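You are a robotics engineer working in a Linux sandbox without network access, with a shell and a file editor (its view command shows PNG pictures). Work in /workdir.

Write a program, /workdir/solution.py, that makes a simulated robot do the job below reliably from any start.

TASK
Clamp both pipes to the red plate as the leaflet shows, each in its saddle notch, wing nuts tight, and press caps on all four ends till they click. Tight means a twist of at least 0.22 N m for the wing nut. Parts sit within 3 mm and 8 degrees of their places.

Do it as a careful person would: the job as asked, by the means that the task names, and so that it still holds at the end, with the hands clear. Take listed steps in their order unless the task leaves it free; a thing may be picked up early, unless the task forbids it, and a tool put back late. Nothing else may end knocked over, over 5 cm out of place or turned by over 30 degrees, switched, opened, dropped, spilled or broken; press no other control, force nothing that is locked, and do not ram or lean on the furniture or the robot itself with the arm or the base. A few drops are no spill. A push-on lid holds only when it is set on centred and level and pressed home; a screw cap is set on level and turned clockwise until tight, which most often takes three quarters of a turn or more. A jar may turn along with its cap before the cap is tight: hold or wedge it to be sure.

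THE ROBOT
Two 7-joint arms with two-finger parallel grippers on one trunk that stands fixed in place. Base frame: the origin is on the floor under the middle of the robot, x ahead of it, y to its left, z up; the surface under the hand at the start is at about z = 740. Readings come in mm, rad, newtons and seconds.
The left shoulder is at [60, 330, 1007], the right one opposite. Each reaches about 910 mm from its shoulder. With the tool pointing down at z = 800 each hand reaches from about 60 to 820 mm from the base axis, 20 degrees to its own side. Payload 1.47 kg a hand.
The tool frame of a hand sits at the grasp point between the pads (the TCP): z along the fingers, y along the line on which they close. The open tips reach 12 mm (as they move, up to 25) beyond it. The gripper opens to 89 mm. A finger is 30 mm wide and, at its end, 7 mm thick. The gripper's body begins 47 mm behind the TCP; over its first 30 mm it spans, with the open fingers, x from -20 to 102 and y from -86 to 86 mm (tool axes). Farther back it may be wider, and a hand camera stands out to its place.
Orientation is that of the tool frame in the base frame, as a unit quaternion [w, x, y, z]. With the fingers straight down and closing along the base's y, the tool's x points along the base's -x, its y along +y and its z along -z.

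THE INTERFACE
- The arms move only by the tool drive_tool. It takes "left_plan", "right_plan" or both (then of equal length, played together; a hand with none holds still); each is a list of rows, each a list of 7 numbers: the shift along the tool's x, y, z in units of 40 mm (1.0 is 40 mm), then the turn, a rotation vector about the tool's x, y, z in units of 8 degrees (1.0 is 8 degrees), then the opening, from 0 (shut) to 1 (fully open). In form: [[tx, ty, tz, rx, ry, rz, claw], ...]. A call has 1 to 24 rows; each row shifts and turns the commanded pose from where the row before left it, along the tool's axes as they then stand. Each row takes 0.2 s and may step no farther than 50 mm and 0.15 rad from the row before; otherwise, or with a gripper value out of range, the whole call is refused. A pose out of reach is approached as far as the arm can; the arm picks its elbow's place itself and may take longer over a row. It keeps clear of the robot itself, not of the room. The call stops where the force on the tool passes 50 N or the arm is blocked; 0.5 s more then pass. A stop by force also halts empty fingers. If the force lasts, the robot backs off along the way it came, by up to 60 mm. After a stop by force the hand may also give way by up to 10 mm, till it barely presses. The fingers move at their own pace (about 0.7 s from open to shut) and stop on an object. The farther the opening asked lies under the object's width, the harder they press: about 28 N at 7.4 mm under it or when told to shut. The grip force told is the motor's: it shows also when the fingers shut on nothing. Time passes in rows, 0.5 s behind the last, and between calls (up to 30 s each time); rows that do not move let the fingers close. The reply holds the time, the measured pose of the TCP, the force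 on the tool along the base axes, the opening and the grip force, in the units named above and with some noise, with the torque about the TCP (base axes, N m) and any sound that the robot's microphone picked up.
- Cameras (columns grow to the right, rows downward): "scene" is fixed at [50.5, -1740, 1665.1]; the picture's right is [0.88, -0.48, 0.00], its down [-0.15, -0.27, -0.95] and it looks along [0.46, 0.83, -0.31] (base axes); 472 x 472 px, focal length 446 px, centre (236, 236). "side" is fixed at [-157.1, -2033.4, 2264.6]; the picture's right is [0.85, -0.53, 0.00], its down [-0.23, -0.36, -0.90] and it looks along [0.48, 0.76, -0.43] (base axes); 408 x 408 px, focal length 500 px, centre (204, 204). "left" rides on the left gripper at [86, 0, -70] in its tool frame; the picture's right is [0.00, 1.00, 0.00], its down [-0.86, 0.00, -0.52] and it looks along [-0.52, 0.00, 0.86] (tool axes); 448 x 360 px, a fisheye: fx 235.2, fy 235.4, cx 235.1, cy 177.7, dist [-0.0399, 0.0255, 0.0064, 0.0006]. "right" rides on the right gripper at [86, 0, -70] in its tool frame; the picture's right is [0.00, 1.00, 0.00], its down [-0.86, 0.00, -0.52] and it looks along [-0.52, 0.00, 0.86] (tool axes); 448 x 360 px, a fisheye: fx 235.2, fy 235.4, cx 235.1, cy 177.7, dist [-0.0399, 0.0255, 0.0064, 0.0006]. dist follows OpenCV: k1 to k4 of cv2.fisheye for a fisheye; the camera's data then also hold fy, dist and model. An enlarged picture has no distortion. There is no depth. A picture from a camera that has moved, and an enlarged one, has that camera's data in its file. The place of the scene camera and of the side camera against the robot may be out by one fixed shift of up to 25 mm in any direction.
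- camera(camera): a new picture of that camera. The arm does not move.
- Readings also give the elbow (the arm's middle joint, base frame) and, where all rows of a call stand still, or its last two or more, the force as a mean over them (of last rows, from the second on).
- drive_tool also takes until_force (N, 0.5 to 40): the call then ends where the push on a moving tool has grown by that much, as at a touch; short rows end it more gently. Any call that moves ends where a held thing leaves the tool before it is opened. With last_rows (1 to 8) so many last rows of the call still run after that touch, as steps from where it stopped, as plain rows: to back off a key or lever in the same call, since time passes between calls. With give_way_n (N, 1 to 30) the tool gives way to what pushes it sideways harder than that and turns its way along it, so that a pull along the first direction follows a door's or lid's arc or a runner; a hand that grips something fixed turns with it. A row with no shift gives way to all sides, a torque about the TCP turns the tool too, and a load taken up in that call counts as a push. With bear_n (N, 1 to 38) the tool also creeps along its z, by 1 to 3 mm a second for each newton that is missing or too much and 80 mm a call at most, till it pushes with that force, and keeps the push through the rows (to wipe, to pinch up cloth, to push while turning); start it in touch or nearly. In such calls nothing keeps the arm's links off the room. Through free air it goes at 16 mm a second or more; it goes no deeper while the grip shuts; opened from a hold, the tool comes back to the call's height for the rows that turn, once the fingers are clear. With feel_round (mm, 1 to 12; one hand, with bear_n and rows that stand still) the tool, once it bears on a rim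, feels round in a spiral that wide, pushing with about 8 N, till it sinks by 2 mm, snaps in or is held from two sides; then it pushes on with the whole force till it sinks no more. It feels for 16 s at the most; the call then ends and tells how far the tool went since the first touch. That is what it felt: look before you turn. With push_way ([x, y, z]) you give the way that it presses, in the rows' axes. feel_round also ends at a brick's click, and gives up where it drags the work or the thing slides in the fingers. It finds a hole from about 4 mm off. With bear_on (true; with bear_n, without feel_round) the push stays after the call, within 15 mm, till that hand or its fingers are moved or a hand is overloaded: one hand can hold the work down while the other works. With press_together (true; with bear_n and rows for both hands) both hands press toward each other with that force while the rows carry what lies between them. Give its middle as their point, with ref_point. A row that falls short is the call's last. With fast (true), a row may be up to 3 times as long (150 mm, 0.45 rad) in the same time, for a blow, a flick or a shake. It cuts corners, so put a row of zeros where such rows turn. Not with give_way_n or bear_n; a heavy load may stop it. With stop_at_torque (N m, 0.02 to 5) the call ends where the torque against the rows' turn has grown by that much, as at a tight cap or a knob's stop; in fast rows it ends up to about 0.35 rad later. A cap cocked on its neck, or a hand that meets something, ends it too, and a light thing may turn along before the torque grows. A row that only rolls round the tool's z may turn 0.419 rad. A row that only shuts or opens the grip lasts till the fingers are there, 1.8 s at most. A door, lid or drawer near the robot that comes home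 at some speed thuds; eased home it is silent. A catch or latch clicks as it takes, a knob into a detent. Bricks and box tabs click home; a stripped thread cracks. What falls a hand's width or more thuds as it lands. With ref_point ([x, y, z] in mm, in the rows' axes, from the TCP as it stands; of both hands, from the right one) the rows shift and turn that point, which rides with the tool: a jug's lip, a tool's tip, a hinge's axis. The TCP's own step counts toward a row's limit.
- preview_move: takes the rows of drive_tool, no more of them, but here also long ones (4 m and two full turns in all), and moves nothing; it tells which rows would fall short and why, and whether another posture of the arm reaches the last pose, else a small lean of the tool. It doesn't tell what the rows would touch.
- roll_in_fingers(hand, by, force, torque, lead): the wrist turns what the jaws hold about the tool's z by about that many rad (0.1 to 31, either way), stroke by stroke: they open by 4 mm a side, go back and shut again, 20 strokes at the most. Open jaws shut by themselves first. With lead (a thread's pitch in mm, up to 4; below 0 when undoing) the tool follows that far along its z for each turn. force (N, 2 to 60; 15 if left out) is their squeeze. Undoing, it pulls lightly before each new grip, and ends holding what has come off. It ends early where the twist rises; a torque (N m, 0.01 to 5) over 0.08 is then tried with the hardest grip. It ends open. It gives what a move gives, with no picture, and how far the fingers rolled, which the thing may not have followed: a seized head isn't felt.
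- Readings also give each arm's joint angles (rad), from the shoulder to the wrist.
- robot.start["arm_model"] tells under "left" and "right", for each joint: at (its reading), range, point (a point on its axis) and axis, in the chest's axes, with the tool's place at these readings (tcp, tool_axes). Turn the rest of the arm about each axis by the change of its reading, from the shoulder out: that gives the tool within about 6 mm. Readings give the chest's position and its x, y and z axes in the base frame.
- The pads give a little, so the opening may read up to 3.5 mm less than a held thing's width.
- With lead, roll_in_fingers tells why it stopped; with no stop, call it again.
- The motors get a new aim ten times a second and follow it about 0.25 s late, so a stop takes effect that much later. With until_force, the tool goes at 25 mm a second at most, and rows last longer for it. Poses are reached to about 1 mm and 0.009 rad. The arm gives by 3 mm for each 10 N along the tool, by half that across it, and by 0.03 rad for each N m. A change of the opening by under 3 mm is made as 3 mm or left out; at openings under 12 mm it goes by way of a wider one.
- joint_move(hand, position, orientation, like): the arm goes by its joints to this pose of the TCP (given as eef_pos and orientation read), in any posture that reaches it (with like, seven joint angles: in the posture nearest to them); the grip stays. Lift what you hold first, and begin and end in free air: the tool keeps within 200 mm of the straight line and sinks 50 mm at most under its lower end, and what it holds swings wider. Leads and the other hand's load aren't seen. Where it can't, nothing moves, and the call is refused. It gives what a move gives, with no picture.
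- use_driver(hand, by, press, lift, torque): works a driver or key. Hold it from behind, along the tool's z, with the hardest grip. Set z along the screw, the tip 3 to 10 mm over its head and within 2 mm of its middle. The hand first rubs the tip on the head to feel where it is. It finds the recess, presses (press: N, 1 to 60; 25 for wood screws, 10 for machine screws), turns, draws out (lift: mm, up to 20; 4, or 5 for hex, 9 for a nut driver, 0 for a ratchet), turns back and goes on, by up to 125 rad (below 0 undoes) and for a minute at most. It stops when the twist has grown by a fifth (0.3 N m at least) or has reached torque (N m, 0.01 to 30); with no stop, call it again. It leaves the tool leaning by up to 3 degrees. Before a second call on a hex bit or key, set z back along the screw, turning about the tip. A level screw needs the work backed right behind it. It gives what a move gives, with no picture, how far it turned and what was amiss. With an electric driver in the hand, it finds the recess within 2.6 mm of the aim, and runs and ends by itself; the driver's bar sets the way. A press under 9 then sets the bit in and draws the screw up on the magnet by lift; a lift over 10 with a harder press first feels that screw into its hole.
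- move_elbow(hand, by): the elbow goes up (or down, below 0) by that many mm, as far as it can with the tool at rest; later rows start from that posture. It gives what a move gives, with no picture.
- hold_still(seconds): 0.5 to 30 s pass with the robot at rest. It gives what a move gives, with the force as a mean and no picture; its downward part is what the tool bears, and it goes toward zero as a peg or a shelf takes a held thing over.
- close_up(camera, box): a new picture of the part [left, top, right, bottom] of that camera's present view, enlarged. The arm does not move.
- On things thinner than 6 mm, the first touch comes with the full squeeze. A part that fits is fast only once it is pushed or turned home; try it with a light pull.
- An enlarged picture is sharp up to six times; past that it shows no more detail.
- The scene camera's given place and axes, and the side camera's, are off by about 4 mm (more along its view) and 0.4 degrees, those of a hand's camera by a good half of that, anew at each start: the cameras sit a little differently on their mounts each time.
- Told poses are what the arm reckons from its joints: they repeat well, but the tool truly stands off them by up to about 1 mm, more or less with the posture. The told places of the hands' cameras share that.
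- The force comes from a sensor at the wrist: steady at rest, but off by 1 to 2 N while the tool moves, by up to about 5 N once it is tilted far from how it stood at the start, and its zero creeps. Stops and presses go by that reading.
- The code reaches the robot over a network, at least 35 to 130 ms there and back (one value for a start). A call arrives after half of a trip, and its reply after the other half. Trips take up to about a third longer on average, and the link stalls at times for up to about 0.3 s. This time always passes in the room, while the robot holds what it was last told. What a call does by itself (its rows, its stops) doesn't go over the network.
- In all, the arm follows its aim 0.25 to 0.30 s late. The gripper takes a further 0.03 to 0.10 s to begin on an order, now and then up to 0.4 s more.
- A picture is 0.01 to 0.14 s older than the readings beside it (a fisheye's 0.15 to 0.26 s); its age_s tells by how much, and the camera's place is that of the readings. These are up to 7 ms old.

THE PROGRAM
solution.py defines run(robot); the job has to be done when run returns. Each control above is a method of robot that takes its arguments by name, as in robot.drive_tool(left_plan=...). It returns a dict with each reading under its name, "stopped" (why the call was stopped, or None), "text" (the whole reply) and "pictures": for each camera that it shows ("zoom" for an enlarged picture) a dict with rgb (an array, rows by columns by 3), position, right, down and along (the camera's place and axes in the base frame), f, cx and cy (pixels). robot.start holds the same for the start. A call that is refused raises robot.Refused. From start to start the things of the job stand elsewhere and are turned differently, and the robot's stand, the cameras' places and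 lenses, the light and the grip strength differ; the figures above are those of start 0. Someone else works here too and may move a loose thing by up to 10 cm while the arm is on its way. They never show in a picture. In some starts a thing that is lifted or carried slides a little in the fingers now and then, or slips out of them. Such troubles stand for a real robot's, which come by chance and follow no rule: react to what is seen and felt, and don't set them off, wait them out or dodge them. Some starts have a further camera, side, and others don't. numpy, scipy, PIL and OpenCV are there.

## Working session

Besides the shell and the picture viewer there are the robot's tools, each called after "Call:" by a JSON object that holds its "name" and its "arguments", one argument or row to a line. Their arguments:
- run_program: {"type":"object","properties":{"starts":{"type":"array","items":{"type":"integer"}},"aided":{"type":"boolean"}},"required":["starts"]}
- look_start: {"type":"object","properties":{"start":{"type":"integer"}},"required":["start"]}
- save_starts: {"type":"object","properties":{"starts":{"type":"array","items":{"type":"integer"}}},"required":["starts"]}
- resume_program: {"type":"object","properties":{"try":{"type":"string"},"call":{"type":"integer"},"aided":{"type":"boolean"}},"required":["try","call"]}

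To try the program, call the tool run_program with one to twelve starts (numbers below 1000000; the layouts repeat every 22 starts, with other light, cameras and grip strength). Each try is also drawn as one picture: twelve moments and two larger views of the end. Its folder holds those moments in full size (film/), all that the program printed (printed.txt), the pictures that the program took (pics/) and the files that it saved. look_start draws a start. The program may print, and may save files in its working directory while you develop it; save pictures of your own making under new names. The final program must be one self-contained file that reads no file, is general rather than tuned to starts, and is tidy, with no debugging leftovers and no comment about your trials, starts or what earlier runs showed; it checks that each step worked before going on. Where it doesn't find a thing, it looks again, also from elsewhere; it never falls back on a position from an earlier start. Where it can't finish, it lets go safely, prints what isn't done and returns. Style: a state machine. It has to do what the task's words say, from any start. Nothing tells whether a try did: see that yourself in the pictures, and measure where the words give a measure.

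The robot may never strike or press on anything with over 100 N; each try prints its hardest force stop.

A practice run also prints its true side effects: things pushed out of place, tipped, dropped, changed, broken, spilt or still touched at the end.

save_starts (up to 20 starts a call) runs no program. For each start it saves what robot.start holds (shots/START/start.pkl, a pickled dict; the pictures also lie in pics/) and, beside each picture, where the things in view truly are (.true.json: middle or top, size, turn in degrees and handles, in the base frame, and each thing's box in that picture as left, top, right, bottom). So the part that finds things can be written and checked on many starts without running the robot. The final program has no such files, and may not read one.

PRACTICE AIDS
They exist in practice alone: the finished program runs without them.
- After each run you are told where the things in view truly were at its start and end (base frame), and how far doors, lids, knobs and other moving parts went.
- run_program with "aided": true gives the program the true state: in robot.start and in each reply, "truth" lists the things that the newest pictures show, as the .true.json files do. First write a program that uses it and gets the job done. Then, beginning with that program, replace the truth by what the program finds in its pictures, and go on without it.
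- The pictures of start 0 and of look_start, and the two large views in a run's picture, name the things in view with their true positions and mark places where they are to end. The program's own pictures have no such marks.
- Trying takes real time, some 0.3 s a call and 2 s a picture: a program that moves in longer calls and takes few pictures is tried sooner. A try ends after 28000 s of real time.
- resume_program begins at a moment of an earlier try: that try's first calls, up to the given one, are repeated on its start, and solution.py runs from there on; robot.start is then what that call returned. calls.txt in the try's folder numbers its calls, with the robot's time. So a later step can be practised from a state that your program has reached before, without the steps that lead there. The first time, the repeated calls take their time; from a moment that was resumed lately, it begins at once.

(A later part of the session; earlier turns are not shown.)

```bash
cd /workdir; wc -l src/*.py my/*.py | tail -60; cat src/a_head.py
```

```text
   280 src/a_head.py
   304 src/b_vision.py
   204 src/c_arm.py
   383 src/d_kinds.py
   130 src/dev.py
   219 src/e_bench.py
   149 src/f_plan.py
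   334 src/g_job.py
    12 src/off.py
    23 src/t.py
    14 src/t2.py
    22 src/t3.py
     8 src/t4.py
    20 src/t5.py
    17 src/x1.py
    55 src/x2.py
    38 src/x3.py
    25 src/x4.py
     3 src/x5.py
     5 src/x6.py
    27 src/x7.py
    36 my/cal1.py
    44 my/cal2.py
    49 my/cal3.py
    50 my/cal4.py
    17 my/col.py
    19 my/e1.py
    34 my/e2.py
    28 my/e3.py
    33 my/e4.py
    22 my/e5.py
    11 my/ed.py
    99 my/fit.py
    18 my/g1.py
    18 my/g2.py
    27 my/g3.py
    13 my/g4.py
    22 my/g5.py
     9 my/geo.py
    11 my/lay.py
    98 my/lib.py
    14 my/mont.py
     7 my/t.py
    13 my/tl.py
  2964 total
"""Clamp two U-pipes to the red plate and cap their ends.

Lengths are in mm, angles in rad, and poses are 4 x 4 matrices in the base frame.
Parts are spotted by colour in the pictures of the hand cameras and measured by
fitting their outlines. A state machine takes the leaflet's steps in order and
checks each one before it goes on.
"""
import itertools
from collections import namedtuple

import cv2
import numpy as np
from scipy import fft, ndimage
from scipy.optimize import least_squares
from scipy.spatial import ConvexHull, cKDTree
from scipy.spatial.transform import Rotation

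DEG = np.pi / 180


class Trouble(Exception):
    """A step did not go as planned; the message says what was noticed."""


# ---------------------------------------------------------------- poses

def shift(x=0.0, y=0.0, z=0.0):
    pose = np.eye(4)
    pose[:3, 3] = x, y, z
    return pose


def turn(x=0.0, y=0.0, z=0.0):
    pose = np.eye(4)
    pose[:3, :3] = Rotation.from_rotvec([x, y, z]).as_matrix()
    return pose


def inv(pose):
    return np.linalg.inv(pose)


def at(pose):
    return pose[:3, 3]


def rotvec(pose):
    return Rotation.from_matrix(pose[:3, :3]).as_rotvec()


def carry(pose, points):
    return np.asarray(points, float) @ pose[:3, :3].T + at(pose)


def nudge(pose, by):
    """The pose shifted by by[:3] and turned about its own origin by by[3:], in the outer axes."""
    return shift(*(at(pose) + by[:3])) @ turn(*by[3:]) @ shift(*-at(pose)) @ pose


def raised(pose, height):
    return shift(z=height) @ pose


def at_height(pose, z):
    return raised(pose, z - at(pose)[2])


def norm(vector):
    return float(np.linalg.norm(vector))


def wrap(angle):
    return (angle + np.pi) % (2 * np.pi) - np.pi


def heading(pose):
    """The turn about the vertical, as told by the pose's y axis."""
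    return np.arctan2(-pose[0, 1], pose[1, 1])


def tilt(pose):
    """The angle between the pose's z axis and the vertical."""
    return np.arccos(np.clip(pose[2, 2], -1, 1))


def gap(a, b):
    """The distance and the angle between two poses."""
    return norm(at(a) - at(b)), norm(rotvec(inv(a) @ b))


DOWN = turn(y=np.pi)


def upright(position, yaw):
    """A tool pose with the fingers straight down; at yaw 0 the camera is on the robot's side."""
    return shift(*position) @ turn(z=yaw) @ DOWN


# ---------------------------------------------------------------- shapes

class Shape:
    """A union of convex solids that stands out by one colour, except where the hiders cross its outline."""

    def __init__(self, colour, solids, hiders=()):
        self.colour = colour
        self.solids = solids
        self.hiders = list(hiders)
        self.corners = np.vstack(solids)

    def moved(self, pose):
        return Shape(self.colour, *([carry(pose, solid) for solid in group] for group in (self.solids, self.hiders)))


def corners(shapes, pose=np.eye(4)):
    return carry(pose, np.vstack([shape.corners for shape in shapes]))


def wireframe(solids):
    """Points a few mm apart on the edges and faces of convex solids."""
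    lines = []
    for solid in solids:
        edges = {tuple(sorted(pair)) for face in ConvexHull(solid).simplices for pair in itertools.combinations(face, 2)}
        lines += [np.linspace(solid[a], solid[b], int(norm(solid[a] - solid[b]) / 4) + 2) for a, b in edges]
    points = np.vstack(lines)
    return points[np.unique(np.round(points / 1.5), axis=0, return_index=True)[1]]


def block(xs, ys, zs):
    return np.array(list(itertools.product(xs, ys, zs)), float)


def slab(half_x, half_y, low, high):
    return block((-half_x, half_x), (-half_y, half_y), (low, high))


def grid(xs, ys, z, pitch):
    """Points that cover a level rectangle."""
    return block(*(np.linspace(*span, int(np.ptp(span) / pitch) + 2) for span in (xs, ys)), (z,))


def ring(radius, z=0.0, sides=24):
    angles = np.arange(sides) * 2 * np.pi / sides
    return np.c_[radius * np.sin(angles), radius * np.cos(angles), np.full(sides, z)]


def rod(radius, low, high, sides=24):
    return np.r_[ring(radius, low, sides), ring(radius, high, sides)]


ALONG_X = turn(y=np.pi / 2)

# The plate's frame lies in the middle of its top, with x away from the robot.
PLATE_HEIGHT = 26.0
PAD_TOP = 2.85
STUD_TOP = 49.0
STUDS = [shift(-47.1, 85.1), shift(-47.1, -85.1)]
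PLATE = [Shape('red', [slab(87.6, 135.1, -6, 0)]),
         Shape('not red', [carry(stud, slab(16.7, 35.5, 0, PAD_TOP)) for stud in STUDS]
               + [slab(8.4, 38.4, 0, 0.1) + (-57.2, 0, 0)])]
PLATE_EDGES = wireframe([solid for shape in PLATE for solid in shape.solids]
                        + [carry(stud, rod(4, 0, STUD_TOP, 8)) for stud in STUDS]
                        + [block(xs, (-15, 15), (0, 19)) for xs in ((4, 14), (32, 54), (72, 84))]
                        + [rod(9, -PLATE_HEIGHT, 7, 8) + corner for corner in block((-73, 73), (-121, 121), (0,))])
PLATE_CLOUD = np.r_[PLATE_EDGES, grid((-87.6, 87.6), (-135.1, 135.1), 0, 6)]

# A saddle's, a cover's and a nut's frame lies in the middle of its underside, with y along it.
SADDLE_HEIGHT = 13.6
NOTCH_HEIGHT = 14.0
COVER_HEIGHT = 4.5


def saddle_shape():
    arc = np.linspace(0.05, np.pi - 0.05, 7)
    top = [(-33.85, SADDLE_HEIGHT)]
    for middle in (-20.1, 20.1):
        top += zip(middle - 8.26 * np.cos(arc), NOTCH_HEIGHT - 8.26 * np.sin(arc))
    top.append((33.85, SADDLE_HEIGHT))
    return Shape('green', [np.array([(x, y, z) for x in (-15.1, 15.1) for y, z in (a, b, (a[0], 0), (b[0], 0))])
                           for a, b in zip(top, top[1:])])


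def nut_shape():
    wing = [(6.8, 11.2), (7.45, 2.8), (10.9, 3.4), (17.8, 9.95), (19.3, 15.1), (17.9, 19.5), (14.2, 20), (10.7, 17.2)]
    wings = [np.array([(x, side * y, z) for x in (-2.2, 2.2) for y, z in wing]) for side in (1, -1)]
    return Shape('yellow', [np.r_[ring(8.4), ring(7.3, 11.2)]] + wings)


def pipe_path(half_span, depth, bend):
    """Points (x, y, heading) on a pipe's centre line; its frame lies between the two hexagons."""
    half = [(-20.5, -half_span, 0.0)]
    half += [(depth - bend + bend * np.sin(a), bend - half_span - bend * np.cos(a), a)
             for a in np.linspace(0, np.pi / 2, 7)]
    return half + [(x, -y, np.pi - a) for x, y, a in half[::-1]]


def pipe_shapes(half_span, depth, bend):
    hexagon = carry(ALONG_X, rod(12.7, -7.5, 7.5, 6))
    rings = [carry(shift(x, y) @ turn(z=a) @ ALONG_X, ring(8, 0, 16)) for x, y, a in pipe_path(half_span, depth, bend)]
    leg, aside = carry(ALONG_X, rod(8, 7.5, 60)), np.array([0, half_span, 0])
    return [Shape('yellow', [hexagon + aside, hexagon - aside], [leg + aside, leg - aside]),
            Shape('steel', [np.r_[a, b] for a, b in zip(rings, rings[1:])])]


# ---------------------------------------------------------------- the gripper

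FULL_OPENING = 88.9
CAMERA_TILT = np.arcsin(0.5172)
MOUNT = shift(85.8, 0, -69.9) @ turn(y=-CAMERA_TILT) @ turn(z=np.pi / 2)


def tip_reach(opening):
    """How far the fingertips reach beyond the TCP."""
    return np.sqrt(55 ** 2 - (opening / 2 - 9) ** 2) - 30


def both_sides(boxes):
    boxes = np.array(boxes, float)
    return np.r_[boxes, np.sort(boxes * (1, -1, 1), axis=1)]


def finger_boxes(opening):
    """The two fingers as they look: boxes (low corner, high corner) in the tool frame."""
    tip, face = tip_reach(opening) - 1.9, opening / 2
    return both_sides([[(-13.9, face, tip - 36), (13.9, face + 1, tip)],
                       [(-16.4, face + 1, tip - 38), (16.4, face + 7, tip - 1)],
                       [(-8.1, face + 1, tip - 38), (8.1, face + 14.1, tip - 9.75)]])


def finger_shape(opening):
    return Shape('dark', [block(*box.T) for box in finger_boxes(opening)])


def sight_boxes(opening):
    """What of the gripper stands in the camera's view: fingers, links and palm."""
    tip, face = tip_reach(opening), opening / 2
    links = both_sides([[(-17, face, tip - 56), (17, face + 24, tip - 38)],
                        [(-12, face + 5, -90), (12, face + 42, tip - 54)]])
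    return np.r_[finger_boxes(opening), links, [[(-26, -56, -80), (32, 56, -46)]]]


def hand_boxes(opening):
    """All of the hand that may touch things: also the fingertips, body, camera, plug and wrist."""
    tip, face = tip_reach(opening), opening / 2
    return np.r_[sight_boxes(opening), both_sides([[(-15, face, tip - 10), (15, face + 7, tip)]]),
                 [[(-38, -50, -190), (38, 50, -80)], [(30, -22, -135), (112, 22, -47)],
                  [(-60, -17, -122), (-30, 17, -79)], [(-55, -55, -300), (55, 55, -185)]]]


def clearance(tool, opening, obstacles):
    """The least distance between the hand and the obstacle points; below 0 where they overlap."""
    points, least = carry(inv(tool), obstacles), 20.0
    points = points[(np.abs(points - (25, 0, -135)) < (110, 110, 185)).all(axis=1)]
    for low, high in hand_boxes(opening):
        outside = np.maximum(low - points, points - high)
        outside = outside[outside.max(axis=1) < least]
        if len(outside):
            depth = outside.max(axis=1)
            least = min(least, np.where(depth > 0, np.linalg.norm(np.maximum(outside, 0), axis=1), depth).min())
    return least


def lowest(tool, opening):
    """The height of the hand's lowest point."""
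    low, high = hand_boxes(opening).transpose(1, 0, 2) * tool[2, :3]
    return at(tool)[2] + np.minimum(low, high).sum(axis=1).min()


# The tool's pose in the frame of the part, and the part's width between the pads.
Grip = namedtuple('Grip', 'tool width cost')


def grasp(point, yaw, width, depth, offset=0.0, lean=0.0, cost=0.0):
    """A grip from above on a point, with the fingertips that deep below it.

    The point lies offset toward the camera from the pads' middle, and a lean lifts the camera.
    """
    x = offset - 13 * np.sin(lean)
    z = tip_reach(width) - (depth - (x + 15 * np.sign(lean)) * np.sin(lean)) / np.cos(lean)
    tool = upright(point, yaw) @ turn(y=lean) @ shift(-x, 0, -z)
    return Grip(tool, width, cost + abs(lean) / (8 * DEG))
```

```bash
cd /workdir; cat src/b_vision.py
```

```text
# ---------------------------------------------------------------- pictures

class View:
    """A picture of a hand camera, with the hand's pose and opening at that moment."""

    def __init__(self, picture, arm):
        self.arm = arm
        self.opening = arm.opening
        self.rgb = np.asarray(picture['rgb'])
        self.size = np.array(self.rgb.shape[1::-1])
        self.focal = np.array([picture['f'], picture.get('fy', picture['f'])])
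        self.centre = np.array([picture['cx'] - 0.3, picture['cy'] - 0.4])
        self.bend = picture['dist'] if picture.get('model') == 'fisheye' else None
        u, _, vt = np.linalg.svd(np.c_[picture['right'], picture['down'], picture['along']])
        told = shift(*picture['position'])
        told[:3, :3] = u @ vt
        self.tool = told @ inv(MOUNT)
        self.layers = {}

    @property
    def pose(self):
        return self.tool @ self.arm.mount

    def pixels(self, points):
        """Where points given in the camera's frame show in the picture."""
        off_axis = np.maximum(np.hypot(points[:, 0], points[:, 1]), 1e-9)
        if self.bend is None:
            radius = off_axis / np.maximum(points[:, 2], 1e-3)
        else:
            angle = np.arctan2(off_axis, points[:, 2])
            radius = angle * np.polyval([*self.bend[::-1], 1], angle ** 2)
        return self.centre + self.focal * points[:, :2] * (radius / off_axis)[:, None]

    def project(self, points):
        return self.pixels(carry(inv(self.pose), points))

    def shows(self, points, margin=3.0):
        """Which points lie in the picture and are not hidden by the gripper, grown by margin."""
        uv = self.project(points)
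        seen = ((uv > 3) & (uv < self.size - 4)).all(axis=1)
        eye = at(self.arm.mount)
        rays = carry(inv(self.tool), points) - eye
        rays[rays == 0] = 1e-9
        for low, high in sight_boxes(self.opening):
            a, b = (low - margin - eye) / rays, (high + margin - eye) / rays
            enter, leave = np.minimum(a, b).max(axis=1), np.maximum(a, b).min(axis=1)
            seen &= (enter > leave) | (enter > 1) | (leave < 0)
        return seen

    def layer(self, colour):
        """How strongly each pixel shows the colour, in units of the table's brightness."""
        if colour not in self.layers:
            red, green, blue = cv2.split(self.balanced())
            strength = {'red': lambda: np.maximum(red - np.maximum(green, blue), 0),
                        'not red': lambda: -self.layer('red'),
                        'green': lambda: np.maximum(green - np.maximum(red, blue), 0),
                        'yellow': lambda: np.maximum(np.minimum(red, green) - blue, 0),
                        'any': lambda: cv2.merge([red, green, blue]),
                        'steel': lambda: np.minimum(np.minimum(red, green), blue),
                        'light': lambda: np.maximum(np.maximum(red, green), blue),
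                        'dark': lambda: -self.layer('light')}
            self.layers[colour] = strength[colour]()
        return self.layers[colour]

    def balanced(self):
        if 'all' not in self.layers:
            self.layers['all'] = cv2.GaussianBlur(self.rgb.astype(np.float32), (0, 0), 0.8) / self.arm.grey
        return self.layers['all']

    def mask(self, colour):
        """How surely each pixel has the colour, from 0 to 1."""
        light = self.layer('light') + 0.05
        if colour == 'paper':
            return ramp(self.balanced()[..., 0], 0.9, 1.5) * ramp(self.layer('steel') / light, 0.6, 0.75)
        if colour == 'plain':
            return 1 - np.maximum.reduce([self.mask(other) for other in ('red', 'green', 'yellow')])
        low, high = {'red': (0.33, 0.48), 'green': (0.12, 0.25), 'yellow': (0.12, 0.25), 'cap': (0.45, 0.6)}[colour]
        return ramp(self.layer('yellow' if colour == 'cap' else colour) / light, low, high)


def along_sight(view, points, level):
    """Where the view's lines of sight through the points meet the level."""
    eye = at(view.pose)
    return eye + (points - eye) * (level - eye[2]) / (points[..., 2:] - eye[2])


def ramp(values, zero, one):
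    return np.clip((values - zero) / (one - zero), 0, 1)


def sample(image, uv):
    return ndimage.map_coordinates(image, [uv[..., 1], uv[..., 0]], order=1, mode='nearest')


def silhouette(view, shape, seen):
    """Points on the shape's outline, in its own frame, and their outward normals in the picture.

    seen is the shape's pose in the camera's frame.
    """
    covered = np.zeros(view.rgb.shape[:2], np.uint8)
    points, normals = [np.zeros((0, 3))], [np.zeros((0, 2))]
    for number, solid in enumerate(shape.solids + shape.hiders):
        uv = np.clip(view.pixels(carry(seen, solid)), -3000, 3000)
        hull = cv2.convexHull(uv.astype(np.float32), clockwise=False, returnPoints=False)[:, 0]
        cv2.fillConvexPoly(covered, np.round(uv[hull] * 16).astype(np.int32), 1, shift=4)
        for a, b in zip(hull, np.roll(hull, -1)):
            along = uv[b] - uv[a]
            length = norm(along)
            if length > 1 and number < len(shape.solids):
                count = max(1, int(length / 4))
                share = (np.arange(count)[:, None] + 0.5) / count
                points.append(solid[a] * (1 - share) + solid[b] * share)
                normals.append(np.tile([along[1] / length, -along[0] / length], (count, 1)))
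    points, normals = np.vstack(points), np.vstack(normals)
    outside = view.pixels(carry(seen, points)) + 2 * normals
    keep = ((outside > 3) & (outside < view.size - 4)).all(axis=1) & (sample(covered, outside) == 0)
    return points[keep], normals[keep]


def find_edges(image, uv, normals, reach):
    """For each point, where along its normal the image falls (a colour image: changes) most, and by how much."""
    steps = np.arange(-reach - 2, reach + 2.01, 0.5)
    line = uv[:, None] + steps[:, None] * normals[:, None]
    profiles = np.array([sample(channel, line) for channel in cv2.split(image)])
    falls = profiles[..., :-6] - profiles[..., 6:]
    fall = falls[0] if len(falls) == 1 else np.abs(falls).mean(axis=0)
    best = fall[:, 1:-1].argmax(axis=1) + 1
    before, peak, after = (fall[np.arange(len(uv)), best + k] for k in (-1, 0, 1))
    fine = np.clip(0.5 * (before - after) / np.minimum(before - 2 * peak + after, -1e-9), -1, 1)
    return steps[best + 3] + 0.5 * fine, peak


def align(sightings, placing, slack, reaches, within=0.6):
    """Find the parameters x that lay the outlines of shapes on the edges in pictures.

    sightings lists (view, shape), and placing(x) gives each shape's pose in its camera's frame.
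    x starts at 0 and is held there within about slack; reaches are the mm searched in each round.
    Returns x and the share of the visible outline that lies on an edge.
    """
    slack = np.asarray(slack, float)
    x = np.zeros(len(slack))

    def match(reach):
        found = []
        for (view, shape), seen in zip(sightings, placing(x)):
            points, normals = silhouette(view, shape, seen)
            if shape.colour == 'dark':
                keep = points[:, 2] > shape.corners[:, 2].max() - 27
            else:
                keep = view.shows(carry(view.pose @ seen, points), 0.7)
            points, normals = points[keep], normals[keep]
            uv = view.pixels(carry(seen, points))
            grain = carry(seen, points)[:, 2] / view.focal[0]
            span = max(1.5, reach / np.median(grain)) if keep.any() else 1.5
            offsets, contrast = find_edges(view.layer(shape.colour), uv, normals, min(span, 60))
            found.append((points, normals, uv + offsets[:, None] * normals, grain, contrast > 0.05))
        return found

    def misses(values, found):
        return np.concatenate([(((view.pixels(carry(seen, points)) - edges) * normals).sum(axis=1) * grain)
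                               for (view, _), seen, (points, normals, edges, grain, _)
                               in zip(sightings, placing(values), found)])

    for reach in reaches:
        found = match(reach)
        clear = np.concatenate([entry[4] for entry in found])
        if clear.sum() < 12:
            return x, 0.0
        spread = max(0.25, reach / 4)
        weight = np.sqrt(40 * len(sightings) / clear.sum()) / spread

        def cost(scaled):
            miss = misses(scaled * slack, found)[clear] / spread
            return np.r_[np.sign(miss) * np.sqrt(np.log1p(miss ** 2)) * weight * spread, scaled]

        x = least_squares(cost, x / slack, diff_step=None, max_nfev=12).x * slack
    found = match(2.5 * within)
    clear = np.concatenate([entry[4] for entry in found])
    near = np.maximum(within, 1.2 * np.concatenate([entry[3] for entry in found]))
    return x, float(np.mean(clear & (np.abs(misses(x, found)) < near))) if len(clear) > 12 else 0.0


def fit(shapes, views, guess, slack, reaches=(6, 3, 1.5, 1), axes=np.eye(4)):
    """The pose near guess at which shapes match the views, and how well they do (0 to 1).

    slack is the doubt in its shift and turn along the given axes.
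    """
    sightings = list(itertools.product(views, shapes))
    cameras = [inv(view.pose) for view, _ in sightings]
    local = inv(axes) @ guess

    def placing(x):
        pose = axes @ nudge(local, x)
        return [camera @ pose for camera in cameras]

    x, support = align(sightings, placing, slack, reaches)
    return axes @ nudge(local, x), support


def agreement(shapes, view, pose, within=0.6):
    """The share of the shapes' outline, in that very pose, that lies within so many mm of an edge."""
    return align([(view, shape) for shape in shapes], lambda x: [inv(view.pose) @ pose] * len(shapes), (), (), within)[1]


class Plan:
    """A view redrawn as a map of one level, seen from above; rows run along x, columns along y."""

    def __init__(self, view, level, low, high, cell):
        self.view, self.level, self.low, self.cell = view, level, np.asarray(low, float), cell
        xs, ys = np.meshgrid(np.arange(low[0], high[0], cell), np.arange(low[1], high[1], cell), indexing='ij')
        self.points = np.stack([xs, ys, np.full(xs.shape, level)], axis=-1)
        flat = self.points.reshape(-1, 3)
        self.uv = view.project(flat).reshape(*xs.shape, 2).astype(np.float32)
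        sight = at(view.pose) - flat
        steep = np.hypot(sight[:, 0], sight[:, 1]) < 1.45 * sight[:, 2]
        self.valid = (view.shows(flat) & steep).reshape(xs.shape)

    def redraw(self, image):
        return cv2.remap(image, self.uv, None, cv2.INTER_LINEAR)

    def mask(self, colour):
        return self.redraw(self.view.mask(colour)) * self.valid

    def free_of(self, points):
        """Where the plan shows none of the points."""
        cells = np.round((along_sight(self.view, points, self.level)[:, :2] - self.low) / self.cell).astype(int)
        covered = np.zeros(self.valid.shape, bool)
        covered[tuple(cells[((cells >= 0) & (cells < covered.shape)).all(axis=1)].T)] = True
        return self.valid & ~ndimage.maximum_filter(covered, 2 * round(3 / self.cell) + 1)

    def largest(self, mask):
        """The points of the mask's largest patch."""
        labels, count = ndimage.label(mask)
        return self.points[labels == 1 + np.bincount(labels.ravel(), minlength=2)[1:].argmax()]


def stamp(view, shapes, pose, middle, cell, size):
    """How the shapes in that pose show in a plan of the view, so many cells wide, round the point middle."""
    inside = np.zeros((size, size), np.uint8)
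    for solid in (solid for shape in shapes for solid in shape.solids):
        flat = (along_sight(view, carry(pose, solid), middle[2]) - middle)[:, 1::-1] / cell + size // 2
        cv2.fillConvexPoly(inside, cv2.convexHull(np.round(flat * 16).astype(np.int32)), 1, shift=4)
    return inside.astype(np.float32)


def recognise(view, colour, near, radius, shapes, rest, yaws, cell=1.0):
    """Lay the shapes, resting in the pose rest turned by each yaw, over the colour around near.

    rest has its true height. Returns the best score (1 is a perfect match) and its pose.
    """
    level = corners(shapes, rest)[:, 2].mean()
    half = int(np.abs(corners(shapes, rest) - (0, 0, level)).max() * 1.3 / cell + 8)
    plan = Plan(view, level, near[:2] - radius - half * cell, near[:2] + radius + half * cell, cell)
    mask = plan.mask(colour).astype(np.float32)
    best = (-1.0, None)
    for yaw in yaws:
        inside = stamp(view, shapes, shift(*near[:2]) @ turn(z=yaw) @ rest, np.r_[near[:2], level], cell, 2 * half + 1)
        around = cv2.dilate(inside, np.ones((7, 7), np.uint8)) - inside
        score = cv2.matchTemplate(mask, inside / inside.sum() - around / around.sum(), cv2.TM_CCORR)
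        row, column = np.unravel_index(score.argmax(), score.shape)
        if score.max() > best[0]:
            best = (float(score.max()), shift(*plan.points[row + half, column + half, :2]) @ turn(z=yaw) @ rest)
    return best


def edge_field(image):
    """An image's edges as complex numbers with twice their angle; a clear edge has a size of nearly 1."""
    slopes = np.atleast_3d(cv2.Sobel(image, cv2.CV_32F, 1, 0) + 1j * cv2.Sobel(image, cv2.CV_32F, 0, 1))
    field = (slopes ** 2).mean(axis=2)
    return field / (np.abs(field) + 0.06)


def attitudes(step, most_tilt=np.pi):
    """Turns that cover all ways in which a part may lie, but for half turns about its own z."""
    return [turn(z=swing) @ turn(y=slant) @ turn(z=spin - swing)
            for slant in np.arange(0, most_tilt + 0.01, step)
            for swing in np.linspace(0, 2 * np.pi, max(1, round(2 * np.pi * np.sin(slant) / step)), endpoint=False)
            for spin in np.arange(0, np.pi - 0.01, step / 2)]


def hunt(views, shapes, colour, near, radius, levels, turns, known, size):
    """For each turn, the place near a point where the shapes best explain the colour and the edges in all views.

    Edges on the known points do not count. Returns scores and poses, best first.
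    """
    middle = corners(shapes).mean(axis=0)
    half = radius + 1.15 * np.linalg.norm(corners(shapes) - middle, axis=1).max()
    cell = 2 * half / size
    plans = [[Plan(view, level, near[:2] - half, near[:2] + half - cell / 2, cell) for view in views] for level in levels]
    clues = fft.fft2(np.complex64([[(edge_field(plan.redraw(plan.view.layer(shapes[0].colour))) * plan.free_of(known),
                                     plan.mask(colour)) for plan in row] for row in plans]))
    inner = np.linalg.norm(plans[0][0].points[..., :2] - near[:2], axis=-1) <= radius
    found = []
    for attitude in turns:
        insides = [stamp(view, shapes, shift(*near) @ attitude @ shift(*-middle), near, cell, size) for view in views]
        patterns = np.complex64([(edge_field(inside), inside) for inside in insides])
        patterns *= np.float32((0.6, 0.4))[:, None, None] / np.abs(patterns).sum(axis=(2, 3), keepdims=True) / len(views)
        spectra = fft.fft2(fft.ifftshift(patterns, axes=(2, 3))).conj()
        scores = fft.ifft2(np.einsum('lvfij,vfij->lij', clues, spectra)).real * inner
        level, row, column = np.unravel_index(scores.argmax(), scores.shape)
        found.append((float(scores.max()), shift(*plans[level][0].points[row, column]) @ attitude @ shift(*-middle)))
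    return sorted(found, key=lambda entry: -entry[0])
```

```bash
cd /workdir; cat src/c_arm.py
```

```text
# ---------------------------------------------------------------- an arm

class Arm:
    """One arm with its gripper and camera; aim is the pose that it was last sent to."""

    def __init__(self, robot, name):
        self.robot, self.name = robot, name
        self.side = 1 if name == 'left' else -1
        self.shoulder = np.array([60.0, self.side * 330.0])
        self.home = upright((380, self.side * 430, 1000), np.pi)
        self.reply = robot.start
        self.aim = self.measured()
        self.claw = 1.0
        self.mount = MOUNT
        self.grey = np.full(3, 110, np.float32)
        self.lens = View(robot.start['pictures'][name], self)
        self.plate = None
        self.parked = False
        self.snapped = False    # whether a snap has been heard
        self.partner = None     # the other arm, while it holds the same part and follows every move

    def reading(self, what):
        return np.asarray(self.reply[f'{self.name}_{what}'], float)

    @property
    def opening(self):
        return float(self.reading('width'))

    @property
    def table(self):
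        return at(self.plate)[2] - PLATE_HEIGHT

    def measured(self):
        pose = shift(*self.reading('eef_pos'))
        pose[:3, :3] = Rotation.from_quat(np.roll(self.reading('orientation'), -1)).as_matrix()
        return pose

    def posture(self, pose):
        """The tool's lean (a level rotation vector) and its yaw, unwrapped round the wrist's middle."""
        axis = np.cross([0, 0, -1], pose[:3, 2])
        lean = axis / max(norm(axis), 1e-9) * np.arccos(np.clip(-pose[2, 2], -1, 1))
        middle = self.easy_yaw(carry(pose, (0, 0, -250)))
        return lean, middle + wrap(heading(turn(*-lean) @ pose) - middle)

    def easy_yaw(self, point):
        """The yaw at which the wrist is in the middle of its travel."""
        x, y = point[:2] - self.shoulder
        return np.pi + np.arctan2(y, x)

    def twist(self, pose):
        return self.posture(pose)[1] - self.easy_yaw(carry(pose, (0, 0, -250)))

    def strain(self, pose):
        """How near the pose lies to the limits of the arm's reach and the wrist's travel; 1 is at a limit."""
        wrist = carry(pose, (0, 0, -250))
        reach = norm(wrist - (*self.shoulder, 1007))
        return max((reach - 595) / 100, (330 - reach) / 100, (abs(self.twist(pose)) / DEG - 90) / 60, 0)

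    def within_reach(self, pose):
        """The pose, drawn toward the shoulder as far as it takes."""
        while self.strain(pose) > 0.8 and norm(at(pose)[:2] - self.shoulder) > 450:
            pose = shift(*0.01 * (self.shoulder - at(pose)[:2])) @ pose
        return pose

    def figures(self, pose):
        return np.r_[at(pose), np.hstack(self.posture(pose))]

    def between(self, start, goal, count):
        """So many poses that lead evenly from start to goal, the way round that the wrist can go."""
        return [shift(*q[:3]) @ turn(*q[3:6]) @ turn(z=q[6]) @ DOWN
                for q in np.linspace(self.figures(start), self.figures(goal), count + 1)[1:]]

    def path(self, goals, step, start=None):
        """Poses from the aim, or another start, through the goals, each within one row of the one before."""
        poses = [self.aim if start is None else start]
        for goal in goals:
            way = self.figures(goal) - self.figures(poses[-1])
            swing = (norm(way[3:6]) + abs(way[6])) / (0.05 if self.partner else 0.14)
            poses += self.between(poses[-1], goal, int(max(norm(way[:3]) / step, swing)) + 1)
        return poses

    def rows(self, poses):
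        steps = [inv(a) @ b for a, b in zip(poses, poses[1:])]
        return [[*map(float, at(step) / 40), *map(float, rotvec(step) / (8 * DEG)), self.claw] for step in steps]

    def follow(self, poses, **options):
        """Drive along poses that begin at the aim. Returns whether it got through without a stop."""
        paths = {self: poses}
        if self.partner:
            paths[self.partner] = [pose @ inv(self.aim) @ self.partner.aim for pose in poses]
        for first in range(0, len(poses) - 1, 24):
            legs = {arm: path[first:first + 25] for arm, path in paths.items()}
            reply = self.robot.drive_tool(**{f'{arm.name}_plan': arm.rows(leg) for arm, leg in legs.items()}, **options)
            for arm, leg in legs.items():
                arm.reply, arm.parked = reply, False
                arm.aim = arm.measured() if reply['stopped'] else leg[-1]
            self.snapped |= any(sound in str(reply.get('heard')) for sound in ('snap', 'click'))
            if reply['stopped']:
                return False
        return True

    def move(self, *goals, step=45.0, opening=None):
        """Go through free air."""
        if opening is not None:
            self.claw = min(1.0, opening / FULL_OPENING)
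        arms = list(filter(None, (self, self.partner)))
        for way in (goals, goals[-1:]):
            if not self.follow(self.path(way, step) + [goals[-1]] * 2):
                raise Trouble(f'the {self.name} arm was stopped: {self.reply["stopped"]}')
            if all([arm.arrived() for arm in arms]):
                return
            dev_note('short', at(self.aim) - at(goals[-1]), gap(self.aim, goals[-1])[1] / DEG, self.reading('contact_force'), self.reading('joint angles'))
        raise Trouble(f'the {self.name} arm fell short by {gap(self.aim, goals[-1])[0]:.0f} mm')

    def arrived(self):
        """Whether the tool is at its aim; if not, the aim becomes the pose that it has reached."""
        if gap(self.aim, self.measured())[0] > 2:
            self.rest()
        distance, angle = gap(self.aim, self.measured())
        if distance > 3 or angle > 2 * DEG:
            self.aim = self.measured()
            return False
        return True

    def roll(self, angle, step=0.41, **options):
        """Turn about the tool's z, clockwise as seen from above. Returns whether it got through without a stop."""
        start, count = self.aim, int(abs(angle) / step) + 1
        return self.follow([start @ turn(z=part) for part in np.linspace(0, angle, count + 1)], **options)

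    def reaches(self, *goals):
        """Whether the arm could go through the goals from where it stands."""
        reply = self.robot.preview_move(**{f'{self.name}_plan': self.rows([self.aim] + [
            pose for start, goal in zip((self.aim, *goals), goals) for pose in self.between(start, goal, 4)])})
        dev_note('preview', reply) if 'fall short' in str(reply) else None
        return f'{self.name} hand would fall short' not in reply

    def feel(self, way, force, step=2.0):
        """Move by way until the push grows by force. Returns the part of the way that is left."""
        start, way = self.aim, np.asarray(way, float)
        if self.follow(self.path([shift(*way) @ start], step), until_force=force):
            return 0.0
        gone = (at(self.aim) - at(start)) @ way / norm(way)
        self.aim = shift(*(way * gone / norm(way))) @ start
        return norm(way) - gone

    def press(self, force, **options):
        """Let the tool creep on until it pushes with that force."""
        self.follow([self.aim] * 3, bear_n=force, **options)
        dev_note('press', self.reply['text'].split('chest axes')[1].split('\n')[1:])
        self.aim = self.measured()

    def shove(self, way, force, reach):
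        """Push along way, yielding to the sides, until a snap is heard or the force or reach is used up; then ease off."""
        self.rest()
        start, zero, self.snapped = at(self.measured()), self.reading('contact_force'), False
        for _ in range(20):
            felt = self.reading('contact_force') - zero
            push = -felt @ way
            dev_note('shove', at(self.measured()) - start, felt, self.reply.get('heard', ''))
            if self.snapped or push > force or (at(self.measured()) - start) @ way > reach:
                break
            step = way * min(4.0, 1 + 0.4 * (force - push)) + 0.2 * (felt + push * way)
            if not self.follow(self.path([shift(*step) @ self.aim], 1.5)):
                break
        self.follow(self.path([shift(*(at(self.measured()) - at(self.aim))) @ self.aim], 8))

    def grip(self, opening):
        """Drive the fingers to the opening, or until they hold something; returns the opening read."""
        self.claw = min(1.0, opening / FULL_OPENING)
        self.follow([self.aim] * 2)
        return self.opening

    def rest(self, seconds=0.5):
        self.reply = self.robot.hold_still(seconds=seconds)

    def holds(self, width, doubt=0.0):
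        """Whether the fingers press on something that wide."""
        return self.reading('grasp_force') > 6 and max(1.5, width - 4 - doubt) < self.opening < width + 2.5 + doubt

    def unwind(self):
        """Go home by the joints, into a posture from which the whole table is reached."""
        self.reply = self.robot.joint_move(hand=self.name, position=at(self.home).tolist(), orientation=[0, 1, 0, 0],
                                           like=[0, -0.34, 0, 2.35, 0, 1.14, 0])
        self.aim, self.parked = self.measured(), True

    def look(self):
        return self.noted(self.robot.camera(camera=self.name)['pictures'][self.name])

    def zoom(self, points, margin=8.0):
        """An enlarged picture of the points and so many mm around them."""
        seen = carry(inv(self.aim @ self.mount), points)
        uv = self.lens.pixels(seen)
        half = max(np.ptp(uv, axis=0).max() / 2 + margin * self.lens.focal[0] / norm(seen.mean(axis=0)), 38)
        middle = np.clip((uv.min(axis=0) + uv.max(axis=0)) / 2, 0, self.lens.size)
        box = np.r_[np.maximum(middle - half, 0), np.minimum(middle + half, self.lens.size)]
        return self.noted(self.robot.close_up(camera=self.name, box=[int(v) for v in box])['pictures']['zoom'])

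    def noted(self, picture):
        """A picture tells the tool's pose finely, so the aim is drawn toward it."""
        view = View(picture, self)
        self.aim = nudge(self.aim, 0.5 * np.r_[at(view.tool) - at(self.aim), rotvec(view.tool @ inv(self.aim))])
        return view
```

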